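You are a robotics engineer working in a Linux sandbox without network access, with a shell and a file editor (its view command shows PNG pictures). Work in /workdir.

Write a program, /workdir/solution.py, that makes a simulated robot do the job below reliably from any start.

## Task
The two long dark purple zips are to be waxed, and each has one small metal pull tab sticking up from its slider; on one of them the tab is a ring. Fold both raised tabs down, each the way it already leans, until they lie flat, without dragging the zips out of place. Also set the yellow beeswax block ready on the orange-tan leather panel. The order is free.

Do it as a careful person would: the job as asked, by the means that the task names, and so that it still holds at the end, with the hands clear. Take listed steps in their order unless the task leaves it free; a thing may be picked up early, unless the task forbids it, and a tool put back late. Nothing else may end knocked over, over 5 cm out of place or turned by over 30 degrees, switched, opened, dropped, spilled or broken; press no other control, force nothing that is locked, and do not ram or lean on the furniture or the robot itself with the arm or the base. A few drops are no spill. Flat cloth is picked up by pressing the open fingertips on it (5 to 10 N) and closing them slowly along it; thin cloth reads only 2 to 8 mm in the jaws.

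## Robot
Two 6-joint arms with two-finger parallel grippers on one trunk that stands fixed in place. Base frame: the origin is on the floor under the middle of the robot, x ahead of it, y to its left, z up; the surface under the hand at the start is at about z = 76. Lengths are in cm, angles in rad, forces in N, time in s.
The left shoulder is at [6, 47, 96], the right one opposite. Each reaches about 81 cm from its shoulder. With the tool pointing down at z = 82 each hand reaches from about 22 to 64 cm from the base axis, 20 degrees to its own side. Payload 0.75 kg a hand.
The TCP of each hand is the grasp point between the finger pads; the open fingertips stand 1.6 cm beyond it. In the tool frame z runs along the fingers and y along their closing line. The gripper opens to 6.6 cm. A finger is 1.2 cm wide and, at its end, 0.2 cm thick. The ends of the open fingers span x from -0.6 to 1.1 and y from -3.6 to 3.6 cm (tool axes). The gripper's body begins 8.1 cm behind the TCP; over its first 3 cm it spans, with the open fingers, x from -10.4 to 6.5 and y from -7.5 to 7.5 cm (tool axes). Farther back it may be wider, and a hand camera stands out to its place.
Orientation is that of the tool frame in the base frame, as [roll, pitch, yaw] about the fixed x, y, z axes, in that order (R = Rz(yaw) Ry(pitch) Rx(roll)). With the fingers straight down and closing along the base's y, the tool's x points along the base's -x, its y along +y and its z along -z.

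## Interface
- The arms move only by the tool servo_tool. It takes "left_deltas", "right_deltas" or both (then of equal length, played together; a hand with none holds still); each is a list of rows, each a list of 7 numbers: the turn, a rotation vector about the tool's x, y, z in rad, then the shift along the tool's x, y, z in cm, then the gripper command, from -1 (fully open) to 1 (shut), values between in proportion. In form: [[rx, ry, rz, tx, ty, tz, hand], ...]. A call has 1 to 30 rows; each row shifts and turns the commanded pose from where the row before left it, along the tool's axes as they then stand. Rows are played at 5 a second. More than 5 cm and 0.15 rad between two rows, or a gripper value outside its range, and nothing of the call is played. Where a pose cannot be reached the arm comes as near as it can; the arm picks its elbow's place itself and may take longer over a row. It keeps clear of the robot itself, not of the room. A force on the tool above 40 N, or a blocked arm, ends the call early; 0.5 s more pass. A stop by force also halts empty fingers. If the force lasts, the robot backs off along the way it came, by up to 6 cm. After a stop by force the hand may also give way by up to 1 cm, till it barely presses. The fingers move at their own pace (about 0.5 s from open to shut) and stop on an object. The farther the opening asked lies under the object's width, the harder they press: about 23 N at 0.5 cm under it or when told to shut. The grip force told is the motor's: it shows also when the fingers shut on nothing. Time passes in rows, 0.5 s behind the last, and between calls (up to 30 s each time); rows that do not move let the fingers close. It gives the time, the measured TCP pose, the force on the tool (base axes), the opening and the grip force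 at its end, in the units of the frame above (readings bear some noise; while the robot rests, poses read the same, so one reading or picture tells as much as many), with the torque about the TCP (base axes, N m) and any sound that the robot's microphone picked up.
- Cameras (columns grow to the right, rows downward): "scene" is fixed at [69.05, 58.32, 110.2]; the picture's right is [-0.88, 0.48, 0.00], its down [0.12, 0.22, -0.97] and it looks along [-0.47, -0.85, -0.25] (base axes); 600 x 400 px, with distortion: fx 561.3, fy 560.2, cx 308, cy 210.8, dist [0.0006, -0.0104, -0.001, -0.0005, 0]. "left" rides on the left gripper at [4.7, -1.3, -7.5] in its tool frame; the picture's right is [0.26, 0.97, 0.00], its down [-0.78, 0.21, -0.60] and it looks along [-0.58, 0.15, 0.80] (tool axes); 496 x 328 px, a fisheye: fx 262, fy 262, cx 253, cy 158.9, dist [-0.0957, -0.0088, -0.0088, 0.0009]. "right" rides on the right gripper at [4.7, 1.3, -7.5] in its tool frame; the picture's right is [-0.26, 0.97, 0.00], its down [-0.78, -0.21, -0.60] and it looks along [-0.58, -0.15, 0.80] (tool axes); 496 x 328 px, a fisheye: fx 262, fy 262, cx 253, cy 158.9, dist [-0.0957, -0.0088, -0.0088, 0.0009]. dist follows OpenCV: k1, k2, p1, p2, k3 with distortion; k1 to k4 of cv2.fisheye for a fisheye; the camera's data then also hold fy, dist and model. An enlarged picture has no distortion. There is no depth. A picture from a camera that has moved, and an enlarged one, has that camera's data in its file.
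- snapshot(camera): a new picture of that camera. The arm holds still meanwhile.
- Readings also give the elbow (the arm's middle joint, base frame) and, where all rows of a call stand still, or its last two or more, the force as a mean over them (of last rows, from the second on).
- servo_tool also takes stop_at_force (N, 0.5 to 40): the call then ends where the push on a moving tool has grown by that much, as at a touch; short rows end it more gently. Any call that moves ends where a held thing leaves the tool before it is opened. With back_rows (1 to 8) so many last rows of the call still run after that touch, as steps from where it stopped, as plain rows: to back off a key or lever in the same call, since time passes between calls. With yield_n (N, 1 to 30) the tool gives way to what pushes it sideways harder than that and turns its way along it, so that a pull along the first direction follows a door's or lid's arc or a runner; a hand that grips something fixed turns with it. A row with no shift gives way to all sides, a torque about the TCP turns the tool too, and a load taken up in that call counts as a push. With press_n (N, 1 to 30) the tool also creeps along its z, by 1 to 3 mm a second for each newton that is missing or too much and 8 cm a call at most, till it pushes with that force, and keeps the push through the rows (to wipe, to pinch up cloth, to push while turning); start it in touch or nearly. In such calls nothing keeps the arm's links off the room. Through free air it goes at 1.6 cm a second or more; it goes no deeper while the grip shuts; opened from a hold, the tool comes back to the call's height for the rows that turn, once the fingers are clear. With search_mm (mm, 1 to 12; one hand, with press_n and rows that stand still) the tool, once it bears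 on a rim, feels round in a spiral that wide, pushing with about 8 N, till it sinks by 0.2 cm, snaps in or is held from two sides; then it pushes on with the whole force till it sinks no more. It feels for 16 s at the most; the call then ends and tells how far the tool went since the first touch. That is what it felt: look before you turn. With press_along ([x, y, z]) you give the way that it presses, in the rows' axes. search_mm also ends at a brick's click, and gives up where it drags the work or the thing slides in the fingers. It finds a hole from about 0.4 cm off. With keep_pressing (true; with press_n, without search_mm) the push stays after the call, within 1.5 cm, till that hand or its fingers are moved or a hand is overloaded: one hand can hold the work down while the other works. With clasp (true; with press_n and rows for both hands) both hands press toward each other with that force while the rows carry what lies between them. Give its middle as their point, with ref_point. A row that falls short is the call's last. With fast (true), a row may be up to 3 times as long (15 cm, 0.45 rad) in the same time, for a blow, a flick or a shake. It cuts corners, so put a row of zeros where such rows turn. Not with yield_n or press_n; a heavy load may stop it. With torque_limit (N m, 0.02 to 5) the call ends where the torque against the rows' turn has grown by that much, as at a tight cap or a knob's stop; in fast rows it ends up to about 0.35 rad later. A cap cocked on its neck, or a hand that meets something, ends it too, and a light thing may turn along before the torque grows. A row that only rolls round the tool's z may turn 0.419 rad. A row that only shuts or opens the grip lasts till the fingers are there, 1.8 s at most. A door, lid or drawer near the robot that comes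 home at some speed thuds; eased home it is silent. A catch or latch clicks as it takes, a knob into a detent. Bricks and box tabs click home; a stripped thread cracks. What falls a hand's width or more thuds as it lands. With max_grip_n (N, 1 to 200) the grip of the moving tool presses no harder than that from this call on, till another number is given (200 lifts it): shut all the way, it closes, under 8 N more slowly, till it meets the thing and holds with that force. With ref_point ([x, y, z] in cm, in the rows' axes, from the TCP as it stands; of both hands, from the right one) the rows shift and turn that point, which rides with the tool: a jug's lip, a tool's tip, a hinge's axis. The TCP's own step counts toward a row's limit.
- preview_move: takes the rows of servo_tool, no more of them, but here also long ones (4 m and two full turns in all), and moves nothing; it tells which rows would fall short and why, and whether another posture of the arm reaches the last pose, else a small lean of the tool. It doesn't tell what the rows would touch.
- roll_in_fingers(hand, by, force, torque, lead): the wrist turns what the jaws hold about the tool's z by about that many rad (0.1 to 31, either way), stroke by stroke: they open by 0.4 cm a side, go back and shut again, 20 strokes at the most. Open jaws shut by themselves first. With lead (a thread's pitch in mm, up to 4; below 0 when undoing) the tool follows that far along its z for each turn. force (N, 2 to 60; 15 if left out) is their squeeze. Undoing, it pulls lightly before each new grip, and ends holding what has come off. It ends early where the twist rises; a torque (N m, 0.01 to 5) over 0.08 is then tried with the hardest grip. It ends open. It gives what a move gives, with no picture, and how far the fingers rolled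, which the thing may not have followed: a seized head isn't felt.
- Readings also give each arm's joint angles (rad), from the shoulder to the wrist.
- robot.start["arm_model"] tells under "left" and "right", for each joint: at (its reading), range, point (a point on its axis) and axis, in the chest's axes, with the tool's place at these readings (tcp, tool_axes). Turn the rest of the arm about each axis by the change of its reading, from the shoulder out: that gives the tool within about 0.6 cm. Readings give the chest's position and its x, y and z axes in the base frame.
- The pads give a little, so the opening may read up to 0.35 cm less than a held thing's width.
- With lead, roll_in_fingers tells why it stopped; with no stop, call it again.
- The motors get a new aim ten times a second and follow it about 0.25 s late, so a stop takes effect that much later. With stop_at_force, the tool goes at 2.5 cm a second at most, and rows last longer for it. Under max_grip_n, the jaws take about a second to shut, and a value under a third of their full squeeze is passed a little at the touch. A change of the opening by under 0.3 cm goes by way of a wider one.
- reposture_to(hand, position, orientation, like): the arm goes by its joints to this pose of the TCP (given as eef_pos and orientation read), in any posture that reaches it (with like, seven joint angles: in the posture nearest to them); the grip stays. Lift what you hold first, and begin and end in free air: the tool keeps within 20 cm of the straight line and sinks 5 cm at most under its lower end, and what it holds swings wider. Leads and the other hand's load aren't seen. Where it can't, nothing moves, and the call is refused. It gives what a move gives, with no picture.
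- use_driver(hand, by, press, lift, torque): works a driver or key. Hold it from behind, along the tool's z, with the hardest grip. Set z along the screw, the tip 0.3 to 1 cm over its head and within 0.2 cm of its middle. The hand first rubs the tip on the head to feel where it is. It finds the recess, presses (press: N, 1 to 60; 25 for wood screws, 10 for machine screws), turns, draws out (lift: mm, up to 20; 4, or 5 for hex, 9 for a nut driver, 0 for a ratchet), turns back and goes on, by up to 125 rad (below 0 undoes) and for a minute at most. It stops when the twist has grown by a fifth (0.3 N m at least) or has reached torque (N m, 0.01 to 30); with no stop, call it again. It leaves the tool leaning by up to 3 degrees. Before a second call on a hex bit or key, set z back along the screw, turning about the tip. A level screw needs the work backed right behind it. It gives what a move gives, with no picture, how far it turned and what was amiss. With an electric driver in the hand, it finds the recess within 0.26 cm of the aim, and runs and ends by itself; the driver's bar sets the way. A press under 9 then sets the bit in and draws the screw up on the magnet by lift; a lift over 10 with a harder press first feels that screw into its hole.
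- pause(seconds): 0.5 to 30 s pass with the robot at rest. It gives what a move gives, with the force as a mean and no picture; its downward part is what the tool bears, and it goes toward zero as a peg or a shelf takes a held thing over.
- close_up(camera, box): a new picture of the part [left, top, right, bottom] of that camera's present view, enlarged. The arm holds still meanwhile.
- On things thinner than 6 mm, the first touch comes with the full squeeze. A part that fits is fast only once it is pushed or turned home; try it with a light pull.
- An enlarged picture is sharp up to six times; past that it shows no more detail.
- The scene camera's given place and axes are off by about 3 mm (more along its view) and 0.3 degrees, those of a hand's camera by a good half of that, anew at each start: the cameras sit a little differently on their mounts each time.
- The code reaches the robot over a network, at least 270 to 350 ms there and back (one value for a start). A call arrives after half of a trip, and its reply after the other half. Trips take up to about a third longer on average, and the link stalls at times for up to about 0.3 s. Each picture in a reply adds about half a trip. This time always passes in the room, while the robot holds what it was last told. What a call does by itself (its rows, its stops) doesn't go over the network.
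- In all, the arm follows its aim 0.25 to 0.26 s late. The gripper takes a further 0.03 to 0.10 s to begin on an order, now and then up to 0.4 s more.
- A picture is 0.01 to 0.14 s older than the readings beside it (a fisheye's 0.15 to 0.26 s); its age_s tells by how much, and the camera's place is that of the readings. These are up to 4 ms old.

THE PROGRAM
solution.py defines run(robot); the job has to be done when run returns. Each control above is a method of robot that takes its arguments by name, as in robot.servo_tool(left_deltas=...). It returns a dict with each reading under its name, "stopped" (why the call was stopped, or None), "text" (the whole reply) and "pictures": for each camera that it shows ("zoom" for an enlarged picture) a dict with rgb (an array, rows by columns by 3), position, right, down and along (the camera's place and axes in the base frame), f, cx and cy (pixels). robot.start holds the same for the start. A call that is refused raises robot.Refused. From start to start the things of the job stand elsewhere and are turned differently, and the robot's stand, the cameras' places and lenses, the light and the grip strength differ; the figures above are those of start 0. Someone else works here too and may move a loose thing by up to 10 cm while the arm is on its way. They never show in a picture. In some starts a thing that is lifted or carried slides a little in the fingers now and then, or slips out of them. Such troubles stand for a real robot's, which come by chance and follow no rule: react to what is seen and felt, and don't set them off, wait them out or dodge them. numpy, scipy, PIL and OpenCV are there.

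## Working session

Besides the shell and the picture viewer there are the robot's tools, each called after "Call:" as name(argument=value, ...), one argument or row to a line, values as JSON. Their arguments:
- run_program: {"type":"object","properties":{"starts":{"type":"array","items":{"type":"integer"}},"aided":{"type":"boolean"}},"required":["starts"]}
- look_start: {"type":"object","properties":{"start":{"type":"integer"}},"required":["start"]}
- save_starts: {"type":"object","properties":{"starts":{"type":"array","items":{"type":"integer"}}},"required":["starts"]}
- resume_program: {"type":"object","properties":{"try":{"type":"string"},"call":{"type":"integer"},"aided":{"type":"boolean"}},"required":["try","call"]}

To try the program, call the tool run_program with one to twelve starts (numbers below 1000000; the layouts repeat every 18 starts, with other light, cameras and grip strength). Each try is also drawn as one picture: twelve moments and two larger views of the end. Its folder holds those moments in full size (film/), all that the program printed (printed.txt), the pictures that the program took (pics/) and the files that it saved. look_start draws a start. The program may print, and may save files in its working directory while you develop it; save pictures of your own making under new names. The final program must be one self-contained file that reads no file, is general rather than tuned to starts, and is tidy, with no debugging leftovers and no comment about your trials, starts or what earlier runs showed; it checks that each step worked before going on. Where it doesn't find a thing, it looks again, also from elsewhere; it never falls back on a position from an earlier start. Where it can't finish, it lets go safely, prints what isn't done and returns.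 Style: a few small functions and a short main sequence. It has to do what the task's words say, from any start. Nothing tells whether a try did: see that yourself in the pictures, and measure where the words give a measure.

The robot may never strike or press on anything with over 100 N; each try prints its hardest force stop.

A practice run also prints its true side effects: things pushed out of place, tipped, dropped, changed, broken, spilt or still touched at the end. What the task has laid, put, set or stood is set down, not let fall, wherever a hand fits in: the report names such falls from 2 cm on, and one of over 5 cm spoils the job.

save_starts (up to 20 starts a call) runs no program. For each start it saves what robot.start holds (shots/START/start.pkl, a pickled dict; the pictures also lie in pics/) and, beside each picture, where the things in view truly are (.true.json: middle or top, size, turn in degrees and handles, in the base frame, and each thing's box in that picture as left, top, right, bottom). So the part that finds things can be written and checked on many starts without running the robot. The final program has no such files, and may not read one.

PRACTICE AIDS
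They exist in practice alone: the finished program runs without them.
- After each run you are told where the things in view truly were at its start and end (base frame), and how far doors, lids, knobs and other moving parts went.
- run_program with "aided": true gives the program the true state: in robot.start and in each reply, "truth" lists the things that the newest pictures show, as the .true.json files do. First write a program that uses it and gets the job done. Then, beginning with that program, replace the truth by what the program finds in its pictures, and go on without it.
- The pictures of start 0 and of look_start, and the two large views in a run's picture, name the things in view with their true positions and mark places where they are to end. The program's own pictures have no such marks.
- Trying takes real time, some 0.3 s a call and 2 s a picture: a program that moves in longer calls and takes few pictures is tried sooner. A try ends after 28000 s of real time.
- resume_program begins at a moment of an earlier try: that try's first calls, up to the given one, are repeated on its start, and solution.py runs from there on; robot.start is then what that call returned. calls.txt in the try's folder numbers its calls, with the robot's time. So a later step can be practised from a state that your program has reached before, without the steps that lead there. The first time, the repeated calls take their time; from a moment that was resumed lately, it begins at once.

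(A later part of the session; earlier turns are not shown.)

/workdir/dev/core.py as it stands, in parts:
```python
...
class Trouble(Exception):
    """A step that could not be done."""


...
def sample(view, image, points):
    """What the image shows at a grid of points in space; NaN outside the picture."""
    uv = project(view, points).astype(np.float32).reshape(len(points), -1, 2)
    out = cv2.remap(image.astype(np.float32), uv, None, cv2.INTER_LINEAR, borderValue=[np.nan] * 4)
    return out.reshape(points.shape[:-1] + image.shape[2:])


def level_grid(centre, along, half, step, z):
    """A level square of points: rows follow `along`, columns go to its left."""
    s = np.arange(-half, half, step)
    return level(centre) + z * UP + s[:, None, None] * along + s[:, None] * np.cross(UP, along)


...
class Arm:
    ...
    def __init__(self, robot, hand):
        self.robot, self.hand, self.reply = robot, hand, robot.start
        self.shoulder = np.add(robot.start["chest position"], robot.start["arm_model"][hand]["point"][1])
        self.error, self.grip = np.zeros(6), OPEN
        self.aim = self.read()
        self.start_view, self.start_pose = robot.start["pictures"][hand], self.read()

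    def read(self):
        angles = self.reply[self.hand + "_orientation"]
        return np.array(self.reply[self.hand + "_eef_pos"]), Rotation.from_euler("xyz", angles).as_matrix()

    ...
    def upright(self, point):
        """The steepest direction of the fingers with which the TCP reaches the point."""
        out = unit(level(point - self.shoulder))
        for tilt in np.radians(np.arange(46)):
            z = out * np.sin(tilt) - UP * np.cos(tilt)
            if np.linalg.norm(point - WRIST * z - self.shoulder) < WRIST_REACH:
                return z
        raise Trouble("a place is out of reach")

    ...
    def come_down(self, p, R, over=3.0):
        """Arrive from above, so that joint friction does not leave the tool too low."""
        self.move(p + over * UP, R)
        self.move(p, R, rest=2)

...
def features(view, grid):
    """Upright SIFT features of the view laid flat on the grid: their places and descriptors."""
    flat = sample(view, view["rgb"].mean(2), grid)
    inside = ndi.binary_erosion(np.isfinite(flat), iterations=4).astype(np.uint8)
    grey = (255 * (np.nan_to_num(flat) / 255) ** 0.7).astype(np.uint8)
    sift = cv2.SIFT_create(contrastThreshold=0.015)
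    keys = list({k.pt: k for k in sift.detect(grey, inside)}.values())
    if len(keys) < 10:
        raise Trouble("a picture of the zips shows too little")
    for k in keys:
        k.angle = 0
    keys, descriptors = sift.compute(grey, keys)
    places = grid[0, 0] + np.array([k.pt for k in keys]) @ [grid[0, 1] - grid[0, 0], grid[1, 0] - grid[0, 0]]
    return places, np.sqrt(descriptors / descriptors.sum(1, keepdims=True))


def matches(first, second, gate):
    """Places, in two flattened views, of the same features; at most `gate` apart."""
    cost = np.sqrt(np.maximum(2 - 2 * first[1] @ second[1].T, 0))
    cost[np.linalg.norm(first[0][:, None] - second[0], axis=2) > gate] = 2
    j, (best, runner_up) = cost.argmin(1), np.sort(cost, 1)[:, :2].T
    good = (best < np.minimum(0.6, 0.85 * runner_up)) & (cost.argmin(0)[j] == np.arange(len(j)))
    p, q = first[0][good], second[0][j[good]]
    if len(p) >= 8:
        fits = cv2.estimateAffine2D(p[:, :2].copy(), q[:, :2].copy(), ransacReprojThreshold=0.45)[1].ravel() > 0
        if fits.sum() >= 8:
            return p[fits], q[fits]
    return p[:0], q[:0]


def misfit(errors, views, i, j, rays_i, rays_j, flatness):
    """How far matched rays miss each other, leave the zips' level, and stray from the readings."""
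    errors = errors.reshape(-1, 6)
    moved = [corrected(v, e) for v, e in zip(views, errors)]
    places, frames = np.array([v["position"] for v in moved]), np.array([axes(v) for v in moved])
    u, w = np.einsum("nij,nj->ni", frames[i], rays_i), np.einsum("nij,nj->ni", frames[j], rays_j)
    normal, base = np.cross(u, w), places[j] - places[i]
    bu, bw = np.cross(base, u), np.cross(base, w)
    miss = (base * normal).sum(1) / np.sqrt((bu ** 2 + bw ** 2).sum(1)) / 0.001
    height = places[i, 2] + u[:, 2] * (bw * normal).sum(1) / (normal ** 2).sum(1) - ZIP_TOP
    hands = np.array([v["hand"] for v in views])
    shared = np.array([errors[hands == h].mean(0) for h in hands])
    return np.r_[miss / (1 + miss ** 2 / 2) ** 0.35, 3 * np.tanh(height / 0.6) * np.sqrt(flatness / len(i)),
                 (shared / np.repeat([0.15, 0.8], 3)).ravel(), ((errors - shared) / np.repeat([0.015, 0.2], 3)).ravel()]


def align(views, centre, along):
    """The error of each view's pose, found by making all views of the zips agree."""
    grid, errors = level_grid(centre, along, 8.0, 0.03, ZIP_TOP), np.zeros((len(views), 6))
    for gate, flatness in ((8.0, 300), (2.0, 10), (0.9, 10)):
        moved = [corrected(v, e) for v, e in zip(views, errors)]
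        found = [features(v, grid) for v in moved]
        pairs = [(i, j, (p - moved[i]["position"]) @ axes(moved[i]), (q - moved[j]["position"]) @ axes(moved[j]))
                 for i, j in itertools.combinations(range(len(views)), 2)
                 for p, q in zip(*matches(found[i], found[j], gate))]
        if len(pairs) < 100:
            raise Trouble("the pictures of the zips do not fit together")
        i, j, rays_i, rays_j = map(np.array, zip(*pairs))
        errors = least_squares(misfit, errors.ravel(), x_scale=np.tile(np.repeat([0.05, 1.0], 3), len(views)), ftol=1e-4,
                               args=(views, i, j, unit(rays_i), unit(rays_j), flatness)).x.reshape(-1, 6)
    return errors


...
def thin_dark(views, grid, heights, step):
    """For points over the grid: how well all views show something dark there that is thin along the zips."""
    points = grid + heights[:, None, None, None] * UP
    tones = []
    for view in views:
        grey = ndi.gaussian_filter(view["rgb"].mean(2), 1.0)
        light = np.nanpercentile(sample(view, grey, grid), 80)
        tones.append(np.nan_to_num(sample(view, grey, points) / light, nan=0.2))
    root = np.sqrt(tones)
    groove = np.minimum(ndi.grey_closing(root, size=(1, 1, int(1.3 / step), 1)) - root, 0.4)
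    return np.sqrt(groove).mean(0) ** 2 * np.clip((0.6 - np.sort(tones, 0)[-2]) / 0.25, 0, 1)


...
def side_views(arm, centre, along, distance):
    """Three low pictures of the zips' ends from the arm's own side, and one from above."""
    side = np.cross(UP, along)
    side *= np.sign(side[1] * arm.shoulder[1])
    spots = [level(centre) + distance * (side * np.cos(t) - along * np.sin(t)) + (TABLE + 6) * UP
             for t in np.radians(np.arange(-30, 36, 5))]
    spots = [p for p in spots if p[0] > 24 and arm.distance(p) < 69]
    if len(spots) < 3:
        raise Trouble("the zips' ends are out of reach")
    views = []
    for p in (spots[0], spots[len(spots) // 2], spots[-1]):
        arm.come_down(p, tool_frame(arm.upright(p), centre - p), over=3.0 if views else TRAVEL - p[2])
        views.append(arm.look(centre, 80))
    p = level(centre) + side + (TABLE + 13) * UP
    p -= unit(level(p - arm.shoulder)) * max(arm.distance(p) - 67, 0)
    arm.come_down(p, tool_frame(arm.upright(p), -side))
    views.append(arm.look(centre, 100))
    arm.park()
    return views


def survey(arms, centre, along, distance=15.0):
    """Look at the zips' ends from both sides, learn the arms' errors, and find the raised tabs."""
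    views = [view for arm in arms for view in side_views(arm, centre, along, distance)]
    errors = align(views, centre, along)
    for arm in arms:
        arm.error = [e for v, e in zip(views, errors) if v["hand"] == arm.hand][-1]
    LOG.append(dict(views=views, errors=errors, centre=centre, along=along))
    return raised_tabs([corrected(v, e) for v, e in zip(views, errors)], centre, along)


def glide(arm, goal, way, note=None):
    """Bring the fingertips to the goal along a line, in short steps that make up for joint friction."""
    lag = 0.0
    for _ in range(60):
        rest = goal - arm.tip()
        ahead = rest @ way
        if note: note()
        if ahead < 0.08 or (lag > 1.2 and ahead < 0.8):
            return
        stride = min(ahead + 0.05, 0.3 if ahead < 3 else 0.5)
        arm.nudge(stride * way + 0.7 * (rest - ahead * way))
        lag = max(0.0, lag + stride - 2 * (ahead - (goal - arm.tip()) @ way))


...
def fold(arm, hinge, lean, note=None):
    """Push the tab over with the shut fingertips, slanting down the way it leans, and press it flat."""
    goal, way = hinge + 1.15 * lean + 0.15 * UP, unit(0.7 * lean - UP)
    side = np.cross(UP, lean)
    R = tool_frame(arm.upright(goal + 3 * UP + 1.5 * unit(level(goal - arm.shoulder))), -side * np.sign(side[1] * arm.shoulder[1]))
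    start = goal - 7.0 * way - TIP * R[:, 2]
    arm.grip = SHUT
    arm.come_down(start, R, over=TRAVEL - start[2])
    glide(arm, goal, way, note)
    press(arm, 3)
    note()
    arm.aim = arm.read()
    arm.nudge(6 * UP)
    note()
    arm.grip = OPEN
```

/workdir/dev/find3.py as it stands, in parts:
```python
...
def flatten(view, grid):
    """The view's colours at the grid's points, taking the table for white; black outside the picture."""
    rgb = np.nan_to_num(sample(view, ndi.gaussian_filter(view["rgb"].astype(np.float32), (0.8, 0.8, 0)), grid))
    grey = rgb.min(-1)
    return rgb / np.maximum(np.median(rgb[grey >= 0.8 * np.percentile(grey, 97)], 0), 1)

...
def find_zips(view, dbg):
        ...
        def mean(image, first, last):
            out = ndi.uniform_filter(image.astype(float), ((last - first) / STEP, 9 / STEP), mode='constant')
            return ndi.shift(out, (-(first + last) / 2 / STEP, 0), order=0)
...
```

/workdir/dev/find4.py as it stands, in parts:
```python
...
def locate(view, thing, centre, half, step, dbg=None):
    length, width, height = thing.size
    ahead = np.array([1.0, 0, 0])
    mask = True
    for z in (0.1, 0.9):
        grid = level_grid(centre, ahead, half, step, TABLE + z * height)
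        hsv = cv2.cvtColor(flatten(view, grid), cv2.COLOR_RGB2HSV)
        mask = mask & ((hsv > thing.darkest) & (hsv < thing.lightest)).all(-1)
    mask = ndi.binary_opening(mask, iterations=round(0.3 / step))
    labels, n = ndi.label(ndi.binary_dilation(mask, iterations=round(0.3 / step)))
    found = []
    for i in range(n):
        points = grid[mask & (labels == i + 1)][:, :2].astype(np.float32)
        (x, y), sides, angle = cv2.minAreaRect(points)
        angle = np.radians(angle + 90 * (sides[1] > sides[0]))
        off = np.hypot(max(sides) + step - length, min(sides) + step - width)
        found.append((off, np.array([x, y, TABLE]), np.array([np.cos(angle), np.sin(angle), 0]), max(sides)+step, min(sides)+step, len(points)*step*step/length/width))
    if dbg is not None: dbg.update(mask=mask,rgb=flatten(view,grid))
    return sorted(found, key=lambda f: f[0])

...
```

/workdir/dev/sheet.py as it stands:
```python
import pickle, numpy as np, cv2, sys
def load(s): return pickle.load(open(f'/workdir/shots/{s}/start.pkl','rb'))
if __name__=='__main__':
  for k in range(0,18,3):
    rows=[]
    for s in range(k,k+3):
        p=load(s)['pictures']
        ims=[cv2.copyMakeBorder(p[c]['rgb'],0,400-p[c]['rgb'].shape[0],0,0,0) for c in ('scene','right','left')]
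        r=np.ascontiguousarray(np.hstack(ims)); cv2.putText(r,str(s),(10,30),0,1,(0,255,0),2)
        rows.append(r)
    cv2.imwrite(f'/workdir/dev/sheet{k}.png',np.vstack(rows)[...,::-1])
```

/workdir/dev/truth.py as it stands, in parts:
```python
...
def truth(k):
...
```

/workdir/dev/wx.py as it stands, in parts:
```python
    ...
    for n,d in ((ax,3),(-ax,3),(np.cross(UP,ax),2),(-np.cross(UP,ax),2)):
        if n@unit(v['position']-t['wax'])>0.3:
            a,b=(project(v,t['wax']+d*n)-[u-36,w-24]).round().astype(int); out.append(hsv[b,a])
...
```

View /workdir/dev/v.png

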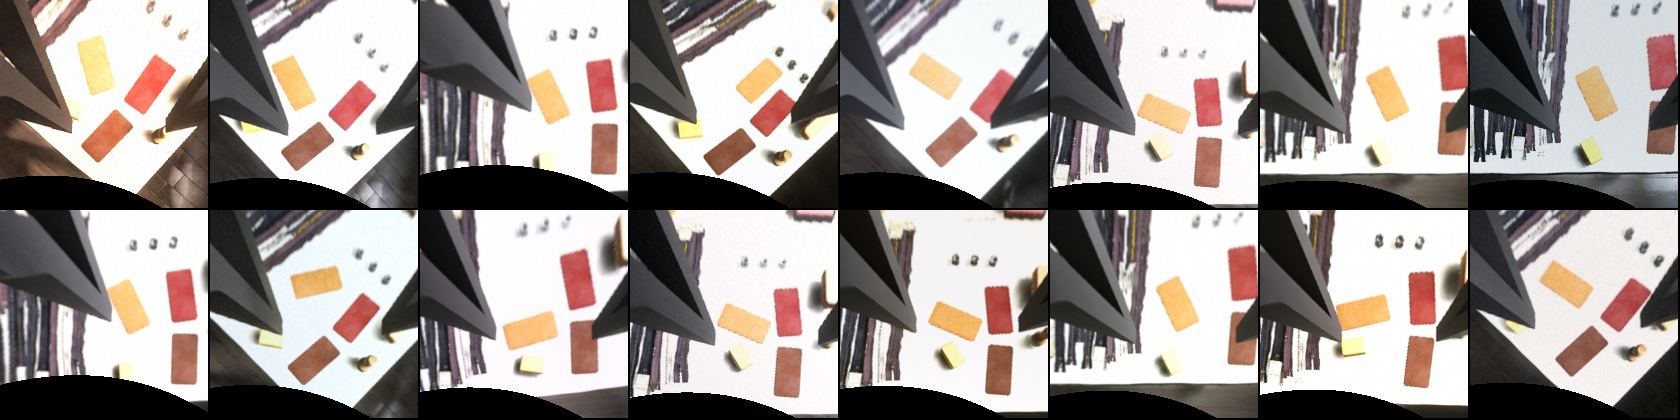

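```bash
cd /workdir/dev; cat > prog.py <<'E'
"""Fold the raised pull tabs of the two purple zips flat, and set the beeswax on the orange leather panel."""
import itertools
from collections import namedtuple

import cv2
import numpy as np
from scipy import ndimage as ndi
from scipy.optimize import least_squares
from scipy.spatial.transform import Rotation

AHEAD, LEFT, UP = np.eye(3)
TABLE = 76.0                    # height of the work surface
ZIP_TOP = TABLE + 0.5           # height of the zips' teeth, labels and tab hinges
TRAVEL = TABLE + 16.0           # TCP height that clears everything on the table
MIDDLE, SPAN = 50.0 * AHEAD, 36.0       # the square of the table that the arms can work on
TIP = 1.6                       # from the TCP to the fingertips
WRIST = 20.0                    # from the TCP back to the wrist
EASY, STRETCHED = 56.5, 58.5    # from the shoulder to the wrist: at work, and at the most
OPEN, SHUT = -1.0, 1.0

Thing = namedtuple("Thing", "name length width height hues")    # hues: lower limits to try, as exposure shifts them
WAX = Thing("the beeswax", 6.0, 4.0, 2.0, (36, 45, 54))
PANEL = Thing("the orange panel", 13.0, 6.6, 0.3, (21, 33))
Place = namedtuple("Place", "centre axis")
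Transfer = namedtuple("Transfer", "cost arm tilt source target")


class Trouble(Exception):
    """A step that could not be done."""


def require(condition, otherwise):
    if not condition:
        raise Trouble(otherwise)


# ---------------------------------------------------------------- geometry

def unit(v):
    return v / np.linalg.norm(v, axis=-1, keepdims=True)


def level(v):
    return np.array([v[0], v[1], 0.0])


def turn(rotvec):
    return Rotation.from_rotvec(rotvec).as_matrix()


def leaning(heading, tilt):
    """The downward direction, tilted towards the heading."""
    return heading * np.sin(tilt) - UP * np.cos(tilt)


def tool_frame(z, heading):
    """Tool axes with the fingers along z and the hand camera looking towards the heading."""
    x = -unit(heading - z * (heading @ z))
    return np.column_stack([x, np.cross(z, x), z])


def between(first, last, step):
    """Poses along the straight way from the first to the last."""
    (p0, R0), (p1, R1) = first, last
    spin = Rotation.from_matrix(R0.T @ R1).as_rotvec()
    n = int(max(np.linalg.norm(p1 - p0) / step, np.linalg.norm(spin) / 0.11)) + 1
    return [(p0 + t * (p1 - p0), R0 @ turn(t * spin)) for t in np.arange(1, n + 1) / n]


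def level_grid(centre, along, half, step, z):
    """A level square of points: rows follow `along`, columns go to its left."""
    s = np.arange(-half, half, step)
    return level(centre) + z * UP + s[:, None, None] * along + s[:, None] * np.cross(UP, along)


# ---------------------------------------------------------------- pictures

def axes(view):
    return np.column_stack([view["right"], view["down"], view["along"]])


def corrected(view, error):
    """A hand camera's view, with the error of the arm's readings (rotation vector, shift) put right."""
    R, tcp = turn(error[:3]), view["tcp"]
    return dict(view, position=tcp + R @ (view["position"] - tcp) + error[3:],
                **{k: R @ view[k] for k in ("right", "down", "along")})


def project(view, points):
    q = (points - view["position"]) @ axes(view)
    xy = q[..., :2] / np.maximum(q[..., 2:], 1e-3)
    if "dist" in view:
        r, k = np.linalg.norm(xy, axis=-1, keepdims=True) + 1e-9, view["dist"]
        if view["model"] == "fisheye":
            t = np.arctan(r)
            xy = xy * t / r * np.polyval([*k[::-1], 1.0], t * t)
        else:
            xy = xy * np.polyval([k[1], k[0], 1.0], np.minimum(r * r, 1.0))
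    return xy * [view["f"], view.get("fy", view["f"])] + [view["cx"], view["cy"]]


def sample(view, image, points):
    """What the image shows at a grid of points in space; NaN outside the picture."""
    uv = project(view, points).astype(np.float32).reshape(len(points), -1, 2)
    out = cv2.remap(image.astype(np.float32), uv, None, cv2.INTER_LINEAR, borderValue=[np.nan] * 4)
    return out.reshape(points.shape[:-1] + image.shape[2:])


def colours(view, grid):
    """The view's colours at the grid's points, taking the table for white; black outside the picture."""
    rgb = np.nan_to_num(sample(view, ndi.gaussian_filter(view["rgb"].astype(np.float32), (0.8, 0.8, 0)), grid))
    grey = rgb.min(-1)
    return rgb / np.maximum(np.median(rgb[grey >= 0.8 * np.percentile(grey, 97)], 0), 1)


# ---------------------------------------------------------------- arms

class Arm:
    """One arm. `aim` is its commanded pose as the motors read it; `pose` and `move` allow for their `error`."""

    def __init__(self, robot, hand):
        self.robot, self.hand, self.reply = robot, hand, robot.start
        self.shoulder = np.add(robot.start["chest position"], robot.start["arm_model"][hand]["point"][1])
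        self.error, self.grip, self.parked = np.zeros(6), OPEN, False
        self.aim = self.start_pose = self.read()

    def read(self):
        angles = self.reply[self.hand + "_orientation"]
        return np.array(self.reply[self.hand + "_eef_pos"]), Rotation.from_euler("xyz", angles).as_matrix()

    def pose(self):
        p, R = self.read()
        return p + self.error[3:], turn(self.error[:3]) @ R

    def tip(self):
        p, R = self.pose()
        return p + TIP * R[:, 2]

    def holds(self, thing):
        return self.grip == SHUT and abs(self.reply[self.hand + "_opening"] - thing.width) < 0.9

    def distance(self, point):
        return np.linalg.norm(level(point - self.shoulder))

    def outward(self, point):
        return unit(level(point - self.shoulder))

    def reaches(self, point, z):
        return np.linalg.norm(point - self.error[3:] - WRIST * z @ turn(self.error[:3]) - self.shoulder) < EASY

    def upright(self, *points):
        """The steepest direction of the fingers with which the TCP reaches the points."""
        for tilt in np.radians(np.arange(46)):
            z = leaning(self.outward(points[0]), tilt)
            if all(self.reaches(p, z) for p in points):
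                return z
        raise Trouble("a place is out of reach")

    def play(self, goal, rest=0):
        """Carry the commanded pose straight to the goal, never stretching the arm out."""
        rows, self.parked = [], False
        for p, R in between(self.aim, goal, 2.8):
            (p0, R0), wrist = self.aim, p - WRIST * R[:, 2] - self.shoulder
            self.aim = p - unit(wrist) * max(np.linalg.norm(wrist) - STRETCHED, 0), R
            rows.append([*Rotation.from_matrix(R0.T @ R).as_rotvec(), *(self.aim[0] - p0) @ R0, self.grip])
        rows = np.array(rows + [[0.0] * 6 + [self.grip]] * rest).tolist()
        for i in range(0, len(rows), 30):
            self.reply = self.robot.servo_tool(**{self.hand + "_deltas": rows[i:i + 30]})
            if self.reply["stopped"]:
                break
        if self.reply["stopped"] or np.linalg.norm(self.read()[0] - self.aim[0]) > 4.5:
            self.aim = self.read()
            raise Trouble(f"the {self.hand} arm was stopped: {self.reply['stopped'] or 'it fell short'}")

    def move(self, p, R, rest=0):
        self.play((p - self.error[3:], turn(-self.error[:3]) @ R), rest)

    def nudge(self, shift):
        self.play((self.aim[0] + shift, self.aim[1]))

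    def swing(self, lift):
        """Raise or lower the tool by the shoulder alone, so that no other joint slips and drags it sideways."""
        p, R = self.aim
        T = turn(np.cross(self.outward(p - WRIST * R[:, 2]), UP) * lift / self.distance(p))
        self.play((self.shoulder + T @ (p - self.shoulder), T @ R))

    def set_grip(self, grip):
        self.grip = grip
        self.play(self.aim, rest=4)

    def come_down(self, p, R, over):
        """Arrive from above, so that joint friction does not leave the tool too low."""
        self.move(p + max(over, 3.0) * UP, R)
        self.move(p, R, rest=2)

    def park(self):
        if not self.parked:
            if self.pose()[0][2] < TABLE + 5:
                self.swing(6.0)
            self.nudge(UP * max(TRAVEL - self.aim[0][2], 0.0))
            self.grip = OPEN
            self.move(self.shoulder + [22.0, -0.28 * self.shoulder[1], 8.0], tool_frame(-UP, AHEAD))
            self.parked = True

    def see(self):
        view = self.robot.snapshot(camera=self.hand)["pictures"][self.hand]
        return corrected(dict(view, tcp=self.read()[0]), self.error)

    def close_up(self, point, half):
        """An enlarged picture of the hand camera round the point, its pose as read."""
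        (p0, R0), (p, R), first = self.start_pose, self.pose(), self.robot.start["pictures"][self.hand]
        size = np.array(first["rgb"].shape[1::-1])
        u, v = np.clip(project(first, p0 + R0 @ R.T @ (point - p)), half, size - half).astype(int).tolist()
        view = self.robot.close_up(camera=self.hand, box=[u - half, v - half, u + half, v + half])["pictures"]["zoom"]
        return dict(view, hand=self.hand, tcp=self.read()[0])


def glide(arm, goal, way):
    """Bring the fingertips to the goal along a line, in short steps that make up for joint friction."""
    lag = 0.0
    for _ in range(60):
        rest = goal - arm.tip()
        ahead = rest @ way
        if ahead < 0.08 or (lag > 1.2 and ahead < 0.8):
            return
        require(arm.read()[0][2] - arm.aim[0][2] < 2.8, "something is in the fingers' way")
        stride = min(ahead + 0.05, 0.3 if ahead < 3 else 0.5)
        arm.nudge(stride * way + 0.7 * (rest - ahead * way))
        lag = max(0.0, lag + stride - 2 * (ahead - (goal - arm.tip()) @ way))
    raise Trouble("the fingertips did not get to their goal")


def lookouts(robot, arms):
    """Pictures of the table: the fixed camera's, then the hands' from high above it."""
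    yield robot.snapshot(camera="scene")["pictures"]["scene"]
    for y in (-6.0, 6.0, -20.0, 20.0):
        arm = min(arms, key=lambda a: a.distance(y * LEFT))
        arm.move(np.array([30.0, y, TRAVEL + 10]), tool_frame(-UP, AHEAD), rest=2)
        view = arm.see()
        arm.park()
        yield view


# ---------------------------------------------------------------- true camera poses

def features(view, grid):
    """Upright SIFT features of the view laid flat on the grid: their places and descriptors."""
    flat = sample(view, view["rgb"].mean(2), grid)
    inside = ndi.binary_erosion(np.isfinite(flat), iterations=4).astype(np.uint8)
    grey = (255 * (np.nan_to_num(flat) / 255) ** 0.7).astype(np.uint8)
    sift = cv2.SIFT_create(contrastThreshold=0.015)
    keys = list({k.pt: k for k in sift.detect(grey, inside)}.values())
    require(len(keys) >= 10, "a picture of the zips shows too little")
    for k in keys:
        k.angle = 0
    keys, descriptors = sift.compute(grey, keys)
    places = grid[0, 0] + np.array([k.pt for k in keys]) @ [grid[0, 1] - grid[0, 0], grid[1, 0] - grid[0, 0]]
    return places, np.sqrt(descriptors / descriptors.sum(1, keepdims=True))


def matches(first, second, gate):
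    """Places, in two flattened views, of the same features; at most `gate` apart."""
    cost = np.sqrt(np.maximum(2 - 2 * first[1] @ second[1].T, 0))
    cost[np.linalg.norm(first[0][:, None] - second[0], axis=2) > gate] = 2
    j, (best, runner_up) = cost.argmin(1), np.sort(cost, 1)[:, :2].T
    good = (best < np.minimum(0.6, 0.85 * runner_up)) & (cost.argmin(0)[j] == np.arange(len(j)))
    p, q = first[0][good], second[0][j[good]]
    if len(p) >= 8:
        fits = cv2.estimateAffine2D(p[:, :2].copy(), q[:, :2].copy(), ransacReprojThreshold=0.45)[1].ravel() > 0
        if fits.sum() >= 8:
            return p[fits], q[fits]
    return p[:0], q[:0]


def misfit(errors, views, i, j, rays_i, rays_j, flatness):
    """How far matched rays miss each other, leave the zips' level, and stray from the readings."""
    errors = errors.reshape(-1, 6)
    moved = [corrected(v, e) for v, e in zip(views, errors)]
    places, frames = np.array([v["position"] for v in moved]), np.array([axes(v) for v in moved])
    u, w = np.einsum("nij,nj->ni", frames[i], rays_i), np.einsum("nij,nj->ni", frames[j], rays_j)
    normal, base = np.cross(u, w), places[j] - places[i]
    bu, bw = np.cross(base, u), np.cross(base, w)
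    miss = (base * normal).sum(1) / np.sqrt((bu ** 2 + bw ** 2).sum(1)) / 0.001
    height = places[i, 2] + u[:, 2] * (bw * normal).sum(1) / (normal ** 2).sum(1) - ZIP_TOP
    hands = np.array([v["hand"] for v in views])
    shared = np.array([errors[hands == h].mean(0) for h in hands])
    return np.r_[miss / (1 + miss ** 2 / 2) ** 0.35, 3 * np.tanh(height / 0.6) * np.sqrt(flatness / len(i)),
                 (shared / np.repeat([0.15, 0.8], 3)).ravel(), ((errors - shared) / np.repeat([0.015, 0.2], 3)).ravel()]


def align(views, zips):
    """The error of each view's pose, found by making all views of the zips agree."""
    grid, errors = level_grid(*zips, 8.0, 0.03, ZIP_TOP), np.zeros((len(views), 6))
    for gate, flatness in ((8.0, 300), (2.0, 10), (0.9, 10)):
        moved = [corrected(v, e) for v, e in zip(views, errors)]
        found = [features(v, grid) for v in moved]
        pairs = [(i, j, (p - moved[i]["position"]) @ axes(moved[i]), (q - moved[j]["position"]) @ axes(moved[j]))
                 for i, j in itertools.combinations(range(len(views)), 2)
                 for p, q in zip(*matches(found[i], found[j], gate))]
        require(len(pairs) >= 100, "the pictures of the zips do not fit together")
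        i, j, rays_i, rays_j = map(np.array, zip(*pairs))
        errors = least_squares(misfit, errors.ravel(), x_scale=np.tile(np.repeat([0.05, 1.0], 3), len(views)), ftol=1e-4,
                               args=(views, i, j, unit(rays_i), unit(rays_j), flatness)).x.reshape(-1, 6)
    return errors


# ---------------------------------------------------------------- pull tabs

def purpleness(rgb):
    """From 0 to 1: how much more purple each dark point is than the dark things as a whole."""
    top = rgb.max(-1)
    dark = (top > 0) & (top < 0.55) & (rgb.min(-1) > 0.6 * top)
    require(dark.any(), "no zips are in view")
    tinge = ((rgb[..., 0] + rgb[..., 2]) / 2 - rgb[..., 1]) / (top + 0.03)
    return np.clip((tinge - np.median(tinge[dark])) / 0.12, 0, 1) * dark * (rgb[..., 0] > rgb[..., 1])


def find_zips(view, step=0.25):
    """Roughly where the purple pair begins on the bare table, and the way it runs from there."""
    def strip(image, first, last):
        mean = ndi.uniform_filter(image.astype(float), (round((last - first) / step), round(9 / step)), mode="constant")
        return ndi.shift(mean, (-(first + last) / 2 / step, 0), order=0)

    along = AHEAD
    for radius in (np.inf, 8.0, 8.0):
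        grid = level_grid(MIDDLE, along, SPAN, step, TABLE + 0.2)
        rgb = colours(view, grid)
        purple = purpleness(rgb)
        score = strip(purple, 0, 14) * strip(rgb.min(-1) > 0.55, -5, -1) ** 2
        end = grid.reshape(-1, 3)[score.argmax()]
        weight = ndi.gaussian_filter(purple, 2 / step) ** 2 * ndi.binary_erosion(rgb.any(-1), iterations=3)
        weight *= np.linalg.norm(grid - end - 10 * along, axis=2) < radius
        slopes = np.reshape(np.gradient(np.sqrt(rgb.mean(-1))) * weight, (2, -1))
        along = np.linalg.eigh(slopes @ slopes.T)[1][:, 0] @ [along, np.cross(UP, along)]
        along *= np.copysign(1, along[0])
    require(score.max() > 0.1, "the purple zips are not in view")
    return Place(level(end) + 3.2 * along + ZIP_TOP * UP, along)


def thin_dark(views, grid, heights, step):
    """For points over the grid: how well all views show something dark there that is thin along the zips."""
    points = grid + heights[:, None, None, None] * UP
    tones = []
    for view in views:
        grey = ndi.gaussian_filter(view["rgb"].mean(2), 1.0)
        light = np.nanpercentile(sample(view, grey, grid), 80)
        tones.append(np.nan_to_num(sample(view, grey, points) / light, nan=0.2))
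    root = np.sqrt(tones)
    groove = np.minimum(ndi.grey_closing(root, size=(1, 1, int(1.3 / step), 1)) - root, 0.4)
    return np.sqrt(groove).mean(0) ** 2 * np.clip((0.6 - np.sort(tones, 0)[-2]) / 0.25, 0, 1)


def raised_tabs(views, zips, step=0.06):
    """The two clearest plates that lean over the zips, if any: each one's hinge and the way it leans."""
    grid, heights = level_grid(*zips, 7.0, step, ZIP_TOP)[:, ::2], np.arange(0.2, 2.0, step)
    volume = thin_dark(views, grid, heights, step)
    angles = np.radians(np.r_[20:81:2.5, 100:161:2.5])
    scores = np.array([np.mean([np.roll(volume[np.abs(heights - r * np.sin(t)).argmin()], -round(r * np.cos(t) / step), 0)
                                for r in np.arange(0.6, 1.85, step)], 0) for t in angles])
    scores = ndi.gaussian_filter(scores, (0, 0.7, 2.5)) - ndi.gaussian_filter(scores, (0, 6, 2.5))
    tabs = []
    while scores.max() > 0.025 and len(tabs) < 2:
        k, i, j = np.unravel_index(scores.argmax(), scores.shape)
        tabs.append(Place(grid[i, j], zips.axis * np.sign(np.cos(angles[k]))))
        scores[:, np.linalg.norm(grid - grid[i, j], axis=2) < 3.0] = 0
    return tabs


def side_views(arm, zips):
    """Three low pictures of the zips' ends from the arm's own side, and one from above."""
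    centre, along = zips
    side = np.cross(UP, along)
    side *= np.sign(side[1] * arm.shoulder[1])
    spots = [level(centre) + 15.0 * (side * np.cos(t) - along * np.sin(t)) + (TABLE + 6) * UP
             for t in np.radians(np.arange(-30, 36, 5))]
    spots = [p for p in spots if p[0] > 24 and arm.distance(p) < 68]
    require(len(spots) >= 3, "the zips' ends are out of reach")
    views = []
    for p in (spots[0], spots[len(spots) // 2], spots[-1]):
        arm.come_down(p, tool_frame(arm.upright(p), centre - p), over=0 if views else TRAVEL - p[2])
        views.append(arm.close_up(centre, 80))
    p = level(centre) + side + (TABLE + 13) * UP
    p -= arm.outward(p) * max(arm.distance(p) - 66, 0)
    arm.come_down(p, tool_frame(arm.upright(p), -side), over=0)
    views.append(arm.close_up(centre, 100))
    arm.park()
    return views


def survey(arms, zips):
    """Look at the zips' ends from both sides, learn the arms' errors, and find the raised tabs."""
    views = [view for arm in arms for view in side_views(arm, zips)]
    errors = align(views, zips)
    for arm in arms:
        arm.error = [e for v, e in zip(views, errors) if v["hand"] == arm.hand][-1]
    return raised_tabs([corrected(v, e) for v, e in zip(views, errors)], zips)


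def press(arm, lowest):
    """Lower the tool until its command lies well below it: a push of a few newtons."""
    def lead():
        return arm.read()[0][2] - arm.aim[0][2]

    enough = max(1.5, min(lead() + 0.7, 2.0))
    for _ in range(20):
        if lead() > enough - 0.1 or arm.tip()[2] < lowest:
            return
        arm.swing(-np.clip(enough - lead() - 0.5, 0.3, 1.0))


def fold(arm, tab):
    """Push the tab over with the shut fingertips, slanting down the way it leans, and press it flat."""
    hinge, lean = tab
    goal, way, side = hinge + 1.15 * lean + 0.2 * UP, unit(0.7 * lean - UP), np.cross(UP, lean)
    start = goal - 8.0 * way
    z = arm.upright(goal + UP, start)
    arm.grip = SHUT
    arm.come_down(start - TIP * z, tool_frame(z, -side * np.sign(side[1] * arm.shoulder[1])), over=TRAVEL - start[2])
    glide(arm, goal, way)
    press(arm, TABLE - 0.4)
    arm.park()


def fold_tabs(robot, arms):
    """Fold what stands up, and look again, until two tabs have been folded and none is left standing."""
    folded = []
    for view in lookouts(robot, arms):
        try:
            zips = find_zips(view)
            for _ in range(4):
                if len(folded) >= 2:
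                    zips = Place(np.mean(folded[:2], 0), zips.axis)
                tabs = survey(arms, zips)
                if not tabs:
                    require(len(folded) >= 2, f"only {len(folded)} of the two tabs found")
                    return
                for tab in tabs:
                    fold(min(arms, key=lambda a: a.distance(tab.centre)), tab)
                    if all(np.linalg.norm(tab.centre - hinge) > 2.5 for hinge in folded):
                        folded.append(tab.centre)
        except Trouble as why:
            print(f"Looking again: {why}.")
            withdraw(arms)
    raise Trouble("both tabs were not seen to go down")


# ---------------------------------------------------------------- beeswax

def locate(view, thing, near=MIDDLE, half=SPAN):
    """Where the view shows a warm-coloured box of the thing's size, or None."""
    step = half / 180
    grid = level_grid(near, AHEAD, half, step, TABLE)
    layers = [cv2.cvtColor(colours(view, grid + t * thing.height * UP), cv2.COLOR_RGB2HSV) for t in (0.15, 0.9)]
    hue, saturation, value = np.moveaxis(layers, -1, 0)
    warm = (hue < 72) & (value > 0.12) & (saturation > np.interp(value, (0.6, 0.95), (0.35, 0.12)))
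    masks = [(warm & (hue > np.interp(value, (0.5, 0.75), (28, least)))).all(0).astype(np.float32) for least in thing.hues]
    reach = round((0.6 * thing.length + 1.2) / step)
    around, fits = level_grid(np.zeros(3), AHEAD, (reach + 0.5) * step, step, 0) + step / 2, []
    for angle in np.radians(np.arange(0, 180, 3)):
        axis = turn(angle * UP) @ AHEAD
        outside = np.maximum(abs(around @ axis) - thing.length / 2, abs(around @ np.cross(UP, axis)) - thing.width / 2)
        inner, rim = np.clip(-outside / 0.4, 0, 1), np.clip(outside / 0.4, 0, 1) * (outside < 1.2)
        for least, mask in zip(thing.hues, masks):
            score = cv2.filter2D(mask, -1, inner / inner.sum() - rim / rim.sum(), borderType=cv2.BORDER_CONSTANT)
            fits.append((score.max(), least, Place(grid.reshape(-1, 3)[score.argmax()], axis)))
    good = [(score + 0.003 * least, place) for score, least, place in fits if score > 0.78]
    return max(good, key=lambda fit: fit[0])[1] if good else None


def search(robot, arms, thing):
    for view in lookouts(robot, arms):
        place = locate(view, thing)
        if place:
            return place
    raise Trouble(f"{thing.name} was not found")


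def grasp_pose(place, tilt):
    """The TCP's pose with the fingertips on the long sides of the wax, just clear of the table."""
    z = leaning(place.axis, tilt)
    return level(place.centre) + (TABLE + 0.55 + np.sin(tilt)) * UP - TIP * z, tool_frame(z, place.axis)


def transfers(arm, wax, centre, axis):
    """The ways for one arm to take the wax level to the centre; little tilt and lying along the axis cost least."""
    source = Place(wax.centre, wax.axis * np.copysign(1, wax.axis @ arm.outward(wax.centre)))
    for angle in np.radians(np.arange(-90, 90, 10)):
        heading = turn(angle * UP) @ axis
        target = Place(centre, heading * np.copysign(1, heading @ (arm.outward(centre) + 0.3 * source.axis)))
        for tilt in np.radians(np.arange(0, 41, 4)):
            if all(arm.reaches(p, R[:, 2]) for p, R in (grasp_pose(source, tilt), grasp_pose(target, tilt))):
                yield Transfer(tilt + 0.5 * abs(angle) + arm.distance(centre) / 1000, arm, tilt, source, target)
                break


def plan(arms, wax, panel):
    """The best transfer to the panel, or else to a place on the way from which the other arm can go on."""
    direct = [t for arm in arms for t in transfers(arm, wax, *panel)]
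    if direct:
        return min(direct, key=lambda t: t.cost)
    relays = [(first.tilt + second.cost, first)
              for one, other in (arms, arms[::-1]) for share in (0.0, 0.25, 0.5)
              for first in transfers(one, wax, wax.centre + share * (panel.centre - wax.centre), panel.axis)
              for second in transfers(other, first.target, *panel)]
    require(relays, "the beeswax or the panel is out of reach")
    return min(relays, key=lambda relay: relay[0])[1]


def inspect(arms, wax, panel):
    """Hover as for the grasp until the wax is seen where it was expected: its place, and that view."""
    for _ in range(4):
        _, arm, tilt, source, _ = plan(arms, wax, panel)
        for other in arms:
            if other is not arm:
                other.park()
        p, R = grasp_pose(source, tilt)
        arm.come_down(p + 10.0 * UP - (5.0 + 10.0 * np.tan(tilt)) * source.axis, R, over=4.0)
        view = arm.see()
        expected, wax = wax, locate(view, WAX, wax.centre, 14.0)
        require(wax, "the beeswax is not where it was")
        if np.linalg.norm(wax.centre - expected.centre) < 2.0 and abs(wax.axis @ expected.axis) > 0.95:
            return wax, view
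    raise Trouble("the beeswax does not stay in one place")


def carry(arm, p, R):
    """Take the tool to the pose at the height it has, making up for joint friction on the way."""
    lead = (arm.aim[0] - arm.read()[0]) * UP
    for p, R in between(arm.pose(), (p, R), 1.5):
        arm.move(p + lead, R)
        require(arm.holds(WAX), "the beeswax slipped out")
        lead += 0.8 * (p - arm.pose()[0]) * UP


def transfer(arms, step):
    """Pick the wax up, carry it low over the table, and set it down."""
    _, arm, tilt, source, target = step
    for other in arms:
        if other is not arm:
            other.park()
    p, R = grasp_pose(source, tilt)
    arm.come_down(p + 5.0 * UP, R, over=5.0)
    glide(arm, p + TIP * R[:, 2], -UP)
    arm.set_grip(SHUT)
    require(arm.holds(WAX), "the fingers missed the beeswax")
    height = arm.pose()[0][2]
    for _ in range(10):
        if arm.pose()[0][2] < height + 1.8:
            arm.swing(0.8)
    p, R = grasp_pose(target, tilt)
    p[2] = height + 0.15
    carry(arm, p + 2.2 * UP, R)
    glide(arm, p + TIP * R[:, 2], -UP)
    arm.set_grip(OPEN)
    arm.park()


def margin(wax, panel):
    """How far the wax's middle lies inside the panel's nearest edge."""
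    offset = wax.centre - panel.centre
    return min(PANEL.length / 2 - abs(offset @ panel.axis), PANEL.width / 2 - abs(offset @ np.cross(UP, panel.axis)))


def set_wax(robot, arms):
    """Move the wax until it is seen to lie well on the panel."""
    wax = None
    for attempt in range(8):
        try:
            panel = search(robot, arms, PANEL)
            wax, view = inspect(arms, wax or search(robot, arms, WAX), panel)
            panel = locate(view, PANEL, panel.centre, 14.0) or panel
            if margin(wax, panel) > (WAX.width / 2 if attempt < 4 else 1.0):
                return
            step = plan(arms, wax, panel)
            transfer(arms, step)
            wax = step.target
        except Trouble as why:
            print(f"Looking again: {why}.")
            withdraw(arms)
            wax = None
    raise Trouble("it was not seen to lie there")


# ---------------------------------------------------------------- the job

def withdraw(arms):
    """Set down whatever is held, and take both hands clear of the table."""
    for arm in arms:
        for _ in range(3):
            try:
                if arm.holds(WAX):
                    press(arm, TABLE)
                if arm.grip == SHUT and arm.reply[arm.hand + "_opening"] > 1.0:
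                    arm.set_grip(OPEN)
                arm.park()
                break
            except Trouble as why:
                print(f"Withdrawing: {why}.")


def run(robot):
    arms = [Arm(robot, "right"), Arm(robot, "left")]
    withdraw(arms)
    for job, step in (("folding the two tabs flat", fold_tabs), ("setting the beeswax on the panel", set_wax)):
        try:
            step(robot, arms)
            print(f"Done: {job}.")
        except (Trouble, robot.Refused) as why:
            print(f"NOT done: {job} ({why}).")
        withdraw(arms)
E
cat > t_loc.py <<'E'
import sys,time; import prog; from prog import *
from sheet import load; from truth import *
np.set_printoptions(precision=2,suppress=True,linewidth=200)
import inspect as I
src=I.getsource(prog.locate).replace("    good = [","    LAST[:]=[max(fits,key=lambda f:f[0])]\n    good = [")
prog.LAST=[]; exec(src,prog.__dict__)
cam=sys.argv[1]
for s in range(72):
    v=load(s)['pictures'][cam]; t=truth(s); row=[]
    t0=time.time()
    for th,c,yaw in ((WAX,t['wax'],t['wyaw']),(PANEL,t['panel'],t['pyaw'])):
        f=prog.locate(v,th); sc,least,pl=prog.LAST[0]; pl=f or pl
        d=unit(level(c-v['position'])); e=level(pl.centre-c); u=pl.axis
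        row+= ['OK' if f else '--', np.array([sc,least,e@d,e@np.cross(UP,d),(np.degrees(np.arctan2(u[1],u[0]))-yaw+90)%180-90])]
    if cam=='scene':
        z=find_zips(v); e=z.centre-t['hinges'].mean(0); row.append(np.array([e@t['a'],e@t['b'],np.degrees(np.arcsin(z.axis@t['b']))]))
    print(s,*row,round(time.time()-t0,1))
E
export OMP_NUM_THREADS=1; python t_loc.py right > o2 & python t_loc.py scene; wait
```

```text
0 OK [ 0.89 36.   -0.76  0.05 -2.  ] OK [ 0.98 21.   -0.33  0.14  0.  ] [ 1.26  1.08 -2.35] 1.7
1 OK [ 0.93 36.    1.48 -0.15  0.  ] OK [ 0.99 21.    1.41 -0.1   0.  ] [-0.74 -0.71 -0.67] 1.7
2 OK [ 0.84 36.    1.36  0.39  2.  ] OK [ 0.99 21.    1.2   0.41  0.  ] [-0.21 -0.74  0.38] 1.7
3 OK [ 0.84 36.    0.86  0.24  7.  ] OK [ 0.99 21.    0.44  0.05  1.  ] [ 0.51 -0.51 -1.1 ] 1.9
4 OK [ 0.92 36.    0.45  0.21  0.  ] OK [ 0.97 21.    0.44  0.24  1.  ] [ 0.92 -0.53 -1.  ] 1.9
5 OK [ 0.9  36.   -0.71 -0.18  0.  ] OK [ 0.98 21.   -0.28  0.03  1.  ] [ 0.64  0.1  -4.44] 1.7
6 OK [ 0.9  36.   -0.64  0.06  0.  ] OK [ 0.99 21.   -0.77 -0.14  1.  ] [ 0.9   0.84 -3.82] 1.7
7 OK [ 0.85 36.    0.71  0.38  1.  ] OK [ 0.99 21.    0.58  0.18  1.  ] [-0.9   2.45 -8.63] 1.6
8 OK [ 0.86 36.    1.29  0.38 -2.  ] OK [ 0.97 21.    1.32  0.43  1.  ] [-0.79 -0.24 -3.11] 1.8
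9 OK [ 0.85 36.    1.82  0.06  2.  ] OK [ 0.98 21.    1.63  0.02  0.  ] [-1.85  1.18 -5.05] 1.9
10 OK [ 0.86 36.    0.24  0.66  4.  ] OK [ 0.99 21.    0.36  0.52  1.  ] [ 0.2  -0.69 -2.59] 2.0
11 OK [ 0.93 36.    0.99 -0.85  2.  ] OK [ 0.99 21.    0.74 -0.81  1.  ] [-0.73 -0.15 -1.09] 1.8
12 OK [ 0.92 36.    0.03 -0.2   1.  ] OK [ 0.99 21.    0.34 -0.26  1.  ] [ 0.29  0.45 -4.05] 1.7
13 OK [ 0.9  36.    0.45  0.34  2.  ] OK [ 0.99 21.    0.27  0.36  1.  ] [-0.23 -0.23 -2.2 ] 1.7
14 OK [ 0.95 36.    0.68  0.16  3.  ] OK [ 0.99 21.    0.68  0.15  0.  ] [-0.09 -0.45 -1.35] 1.7
15 OK [ 0.9  36.    0.49 -0.11  0.  ] OK [ 0.98 21.    0.49 -0.08  1.  ] [-0.55  1.03 -4.59] 1.7
16 -- [  0.74  36.     1.22   0.05 -13.  ] OK [ 0.98 21.    1.5  -0.13  0.  ] [-0.43 -0.97 -1.1 ] 1.7
17 OK [ 0.9  45.    0.6   0.66 -1.  ] OK [ 0.98 21.    0.01  0.45 -1.  ] [-0.32  0.21 -4.02] 1.7
18 OK [ 0.85 36.    1.48 -0.03  1.  ] OK [ 0.98 21.    1.38  0.18  0.  ] [-1.56  1.54 -6.11] 1.6
19 -- [ 0.3  36.   -0.46  0.66  3.  ] OK [ 0.98 21.    0.89  0.5   0.  ] [ 0.86  0.13 -6.52] 1.7
20 OK [ 0.9  36.   -0.64  0.34  2.  ] OK [ 0.99 21.   -0.18  0.41  0.  ] [ 1.07 -0.24  0.23] 1.6
21 OK [ 0.86 36.    0.34  0.29 -2.  ] OK [ 0.98 21.    0.57  0.18  1.  ] [ 0.35  0.07 -5.52] 1.7
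22 OK [ 0.93 36.    1.14 -0.43  0.  ] OK [ 0.98 21.    1.16 -0.47  1.  ] [-0.97 -0.17 -1.93] 1.7
23 OK [ 0.91 36.   -0.08 -0.4   0.  ] OK [ 0.99 21.    0.23 -0.38  1.  ] [ 0.68  0.65 -4.61] 1.7
24 -- [ 0.25 36.   -0.35 -0.07  6.  ] OK [ 0.99 21.    0.96  0.2   1.  ] [ 0.65  0.34 -4.48] 1.7
25 OK [ 0.87 36.    0.5   0.4   1.  ] OK [ 0.97 21.    0.58  0.2   1.  ] [-0.52  1.48 -5.45] 1.7
26 OK [ 0.87 36.    1.09  0.29  1.  ] OK [ 0.97 21.    1.17  0.29  1.  ] [ 0.42 -0.67 -2.29] 1.8
27 OK [ 0.96 36.    0.86 -0.34  2.  ] OK [ 0.98 21.    0.97 -0.47  0.  ] [-0.9   1.53 -3.66] 1.8
28 OK [ 0.93 36.    1.29  0.15 -2.  ] OK [ 0.99 21.    1.52  0.14  1.  ] [ 1.62 -1.93 -0.32] 1.8
29 -- [ 0.77 45.    1.22  0.06  8.  ] OK [ 0.99 21.    1.19  0.35  1.  ] [ 0.51 -0.36 -0.98] 1.8
30 -- [ 0.72 36.    0.43 -0.1   7.  ] OK [ 0.95 21.    0.58 -0.05  1.  ] [-0.14  2.1  -6.54] 1.8
31 OK [ 0.84 36.    0.45  0.01 -1.  ] OK [ 0.98 21.    0.39 -0.22  1.  ] [-0.27  1.41 -4.97] 1.7
32 OK [ 0.84 36.    1.39  0.33  3.  ] OK [ 0.99 21.    1.23  0.24  0.  ] [-0.47 -1.28 -0.24] 1.9
33 -- [ 0.75 36.    1.82  0.16  6.  ] OK [ 0.94 21.    1.13  0.41  1.  ] [-1.08  0.36 -4.74] 1.8
34 -- [ 0.35 36.   -0.45  0.44 32.  ] OK [ 0.98 21.    2.9   0.33  0.  ] [ 0.86  0.26 -7.59] 1.8
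35 -- [ 0.76 36.    1.7   0.13 -7.  ] OK [ 0.97 21.    0.89  0.06 -1.  ] [-1.06  1.17 -5.81] 1.8
36 OK [ 0.89 36.    0.69 -0.15 -2.  ] OK [ 0.99 21.    0.8  -0.07  0.  ] [-0.04 -0.44 -2.54] 1.8
37 OK [ 0.92 36.   -0.24  0.18  0.  ] OK [ 0.99 21.   -0.32  0.24  0.  ] [ 0.74  0.34 -3.25] 1.7
38 OK [ 0.94 36.    0.8  -0.21 -1.  ] OK [ 0.99 21.    0.75 -0.33  0.  ] [-0.65 -0.45 -1.  ] 1.7
39 OK [ 0.87 36.    0.03 -0.2   1.  ] OK [ 0.97 21.    0.07 -0.39  1.  ] [ 0.22  1.16 -4.48] 1.7
40 OK [ 0.94 36.    0.47  0.18  0.  ] OK [ 0.98 21.    0.46  0.2   1.  ] [ 0.56 -0.75 -1.39] 1.7
41 OK [ 0.95 36.   -0.53  0.1   0.  ] OK [ 0.98 21.   -0.    0.    1.  ] [ 0.73 -0.39 -2.26] 1.8
42 OK [ 0.89 36.    0.09  0.8   3.  ] OK [ 0.99 21.    0.22  1.06  1.  ] [ 0.42 -0.96 -1.29] 1.7
43 OK [ 0.96 36.   -0.08  0.35  1.  ] OK [ 0.99 21.   -0.05  0.5   1.  ] [ 0.81 -0.25 -1.16] 1.7
44 OK [ 0.94 36.    0.6   0.21 -2.  ] OK [ 0.99 21.    0.6   0.1   1.  ] [-0.74  0.2  -3.79] 1.8
45 OK [ 0.87 36.    1.44  0.43  2.  ] OK [ 0.97 21.    1.46  0.3   0.  ] [-1.18  2.45 -5.42] 1.8
46 -- [ 0.76 36.    1.32  0.88 88.  ] OK [ 0.97 21.    0.99 -0.12  1.  ] [-0.41  2.88 -6.07] 1.7
47 OK [ 0.84 36.    1.4  -0.96 14.  ] OK [ 0.98 21.    1.5  -0.63 -2.  ] [-0.25 -0.31 -1.23] 1.8
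48 OK [ 0.93 36.   -0.57  0.2   1.  ] OK [ 0.98 21.   -0.27  0.16  1.  ] [-0.15  0.56 -4.5 ] 1.8
49 OK [ 0.92 36.   -0.35 -0.28 -1.  ] OK [ 0.99 21.   -0.14 -0.25  1.  ] [ 0.54  0.55 -4.2 ] 1.7
50 OK [ 0.96 36.    0.29  0.07  3.  ] OK [ 0.99 21.    0.1   0.02  0.  ] [-0.15 -0.22 -1.31] 1.8
51 OK [ 0.96 36.   -0.32 -0.17  0.  ] OK [ 0.99 21.   -0.18 -0.24  1.  ] [ 0.75  0.08 -2.05] 1.8
52 OK [ 0.9  36.    0.45 -0.03 -1.  ] OK [ 0.99 21.    0.51  0.01  0.  ] [-0.54 -0.19 -1.7 ] 1.8
53 OK [ 0.88 36.    0.63  0.03 -1.  ] OK [ 0.99 21.    0.44  0.05 -1.  ] [-0.02 -0.21 -2.24] 1.7
54 OK [ 0.9  36.    1.1  -0.04  1.  ] OK [ 0.98 21.    1.    0.04  0.  ] [-1.06  0.66 -4.28] 1.7
55 OK [ 0.87 36.    0.7   0.77  0.  ] OK [ 0.99 21.    0.42  0.48  0.  ] [-0.54  0.15 -3.61] 1.7
56 -- [  0.37  36.    31.28   8.29 -28.  ] OK [ 0.99 21.    1.83  0.22  0.  ] [ 0.97  0.22 -8.88] 1.8
57 OK [ 0.83 36.   -0.77  0.46  7.  ] OK [ 0.98 21.    0.15  0.13  1.  ] [ 0.11  0.59 -5.56] 1.8
58 -- [ 0.76 36.    1.79  0.37 -9.  ] OK [ 0.98 21.    1.44  0.42  1.  ] [-0.97 -0.72 -1.1 ] 1.7
59 OK [ 0.84 36.    0.72  0.31  0.  ] OK [ 0.99 21.    0.66  0.29  1.  ] [-0.02 -0.61 -1.84] 1.7
60 OK [ 0.82 36.    1.43 -0.54  3.  ] OK [ 0.97 21.    0.15 -0.52  1.  ] [-0.2   0.6  -2.87] 1.8
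61 OK [ 0.89 36.    1.18  0.23 -2.  ] OK [ 0.98 21.    1.09  0.42  1.  ] [ 0.   -0.73 -0.75] 1.7
62 OK [ 0.82 36.    0.53  0.6   4.  ] OK [ 0.98 21.    0.43  0.43  1.  ] [-0.75  1.48 -5.78] 1.7
63 OK [ 0.91 36.    0.34  0.23 -1.  ] OK [ 0.99 21.    0.48  0.14  0.  ] [-0.28  1.35 -5.53] 1.7
64 OK [ 0.87 36.    0.66  0.38  1.  ] OK [ 0.97 21.    0.79  0.3   1.  ] [-0.76  1.39 -3.69] 1.7
65 OK [ 0.9  36.    0.88  0.63 -1.  ] OK [ 0.98 21.    0.9   0.6   1.  ] [-0.6  -0.35 -3.82] 1.7
66 OK [ 0.85 36.    1.23  0.29 -2.  ] OK [ 0.98 21.    1.35  0.35  1.  ] [-1.02 -0.13 -3.42] 1.7
67 OK [ 0.93 45.    1.09  0.32  2.  ] OK [ 0.97 21.    0.88  0.16  1.  ] [-0.64  1.66 -4.03] 1.8
68 OK [ 0.89 36.    0.34  0.12  3.  ] OK [ 0.99 21.    0.35  0.08  0.  ] [ 0.49 -0.5  -0.95] 1.7
69 OK [ 0.95 36.   -0.19 -0.23  0.  ] OK [ 0.99 21.   -0.22 -0.2   1.  ] [ 1.    0.07 -2.18] 1.7
70 OK [ 0.87 36.    0.61 -0.15 -1.  ] OK [ 0.98 21.    0.99 -0.09  0.  ] [ 0.65 -0.27 -0.74] 1.7
71 -- [ 0.78 36.   -0.38 -0.13 -4.  ] OK [ 0.96 21.   -0.37 -0.14 -1.  ] [ 0.96  1.05 -4.94] 1.7
```

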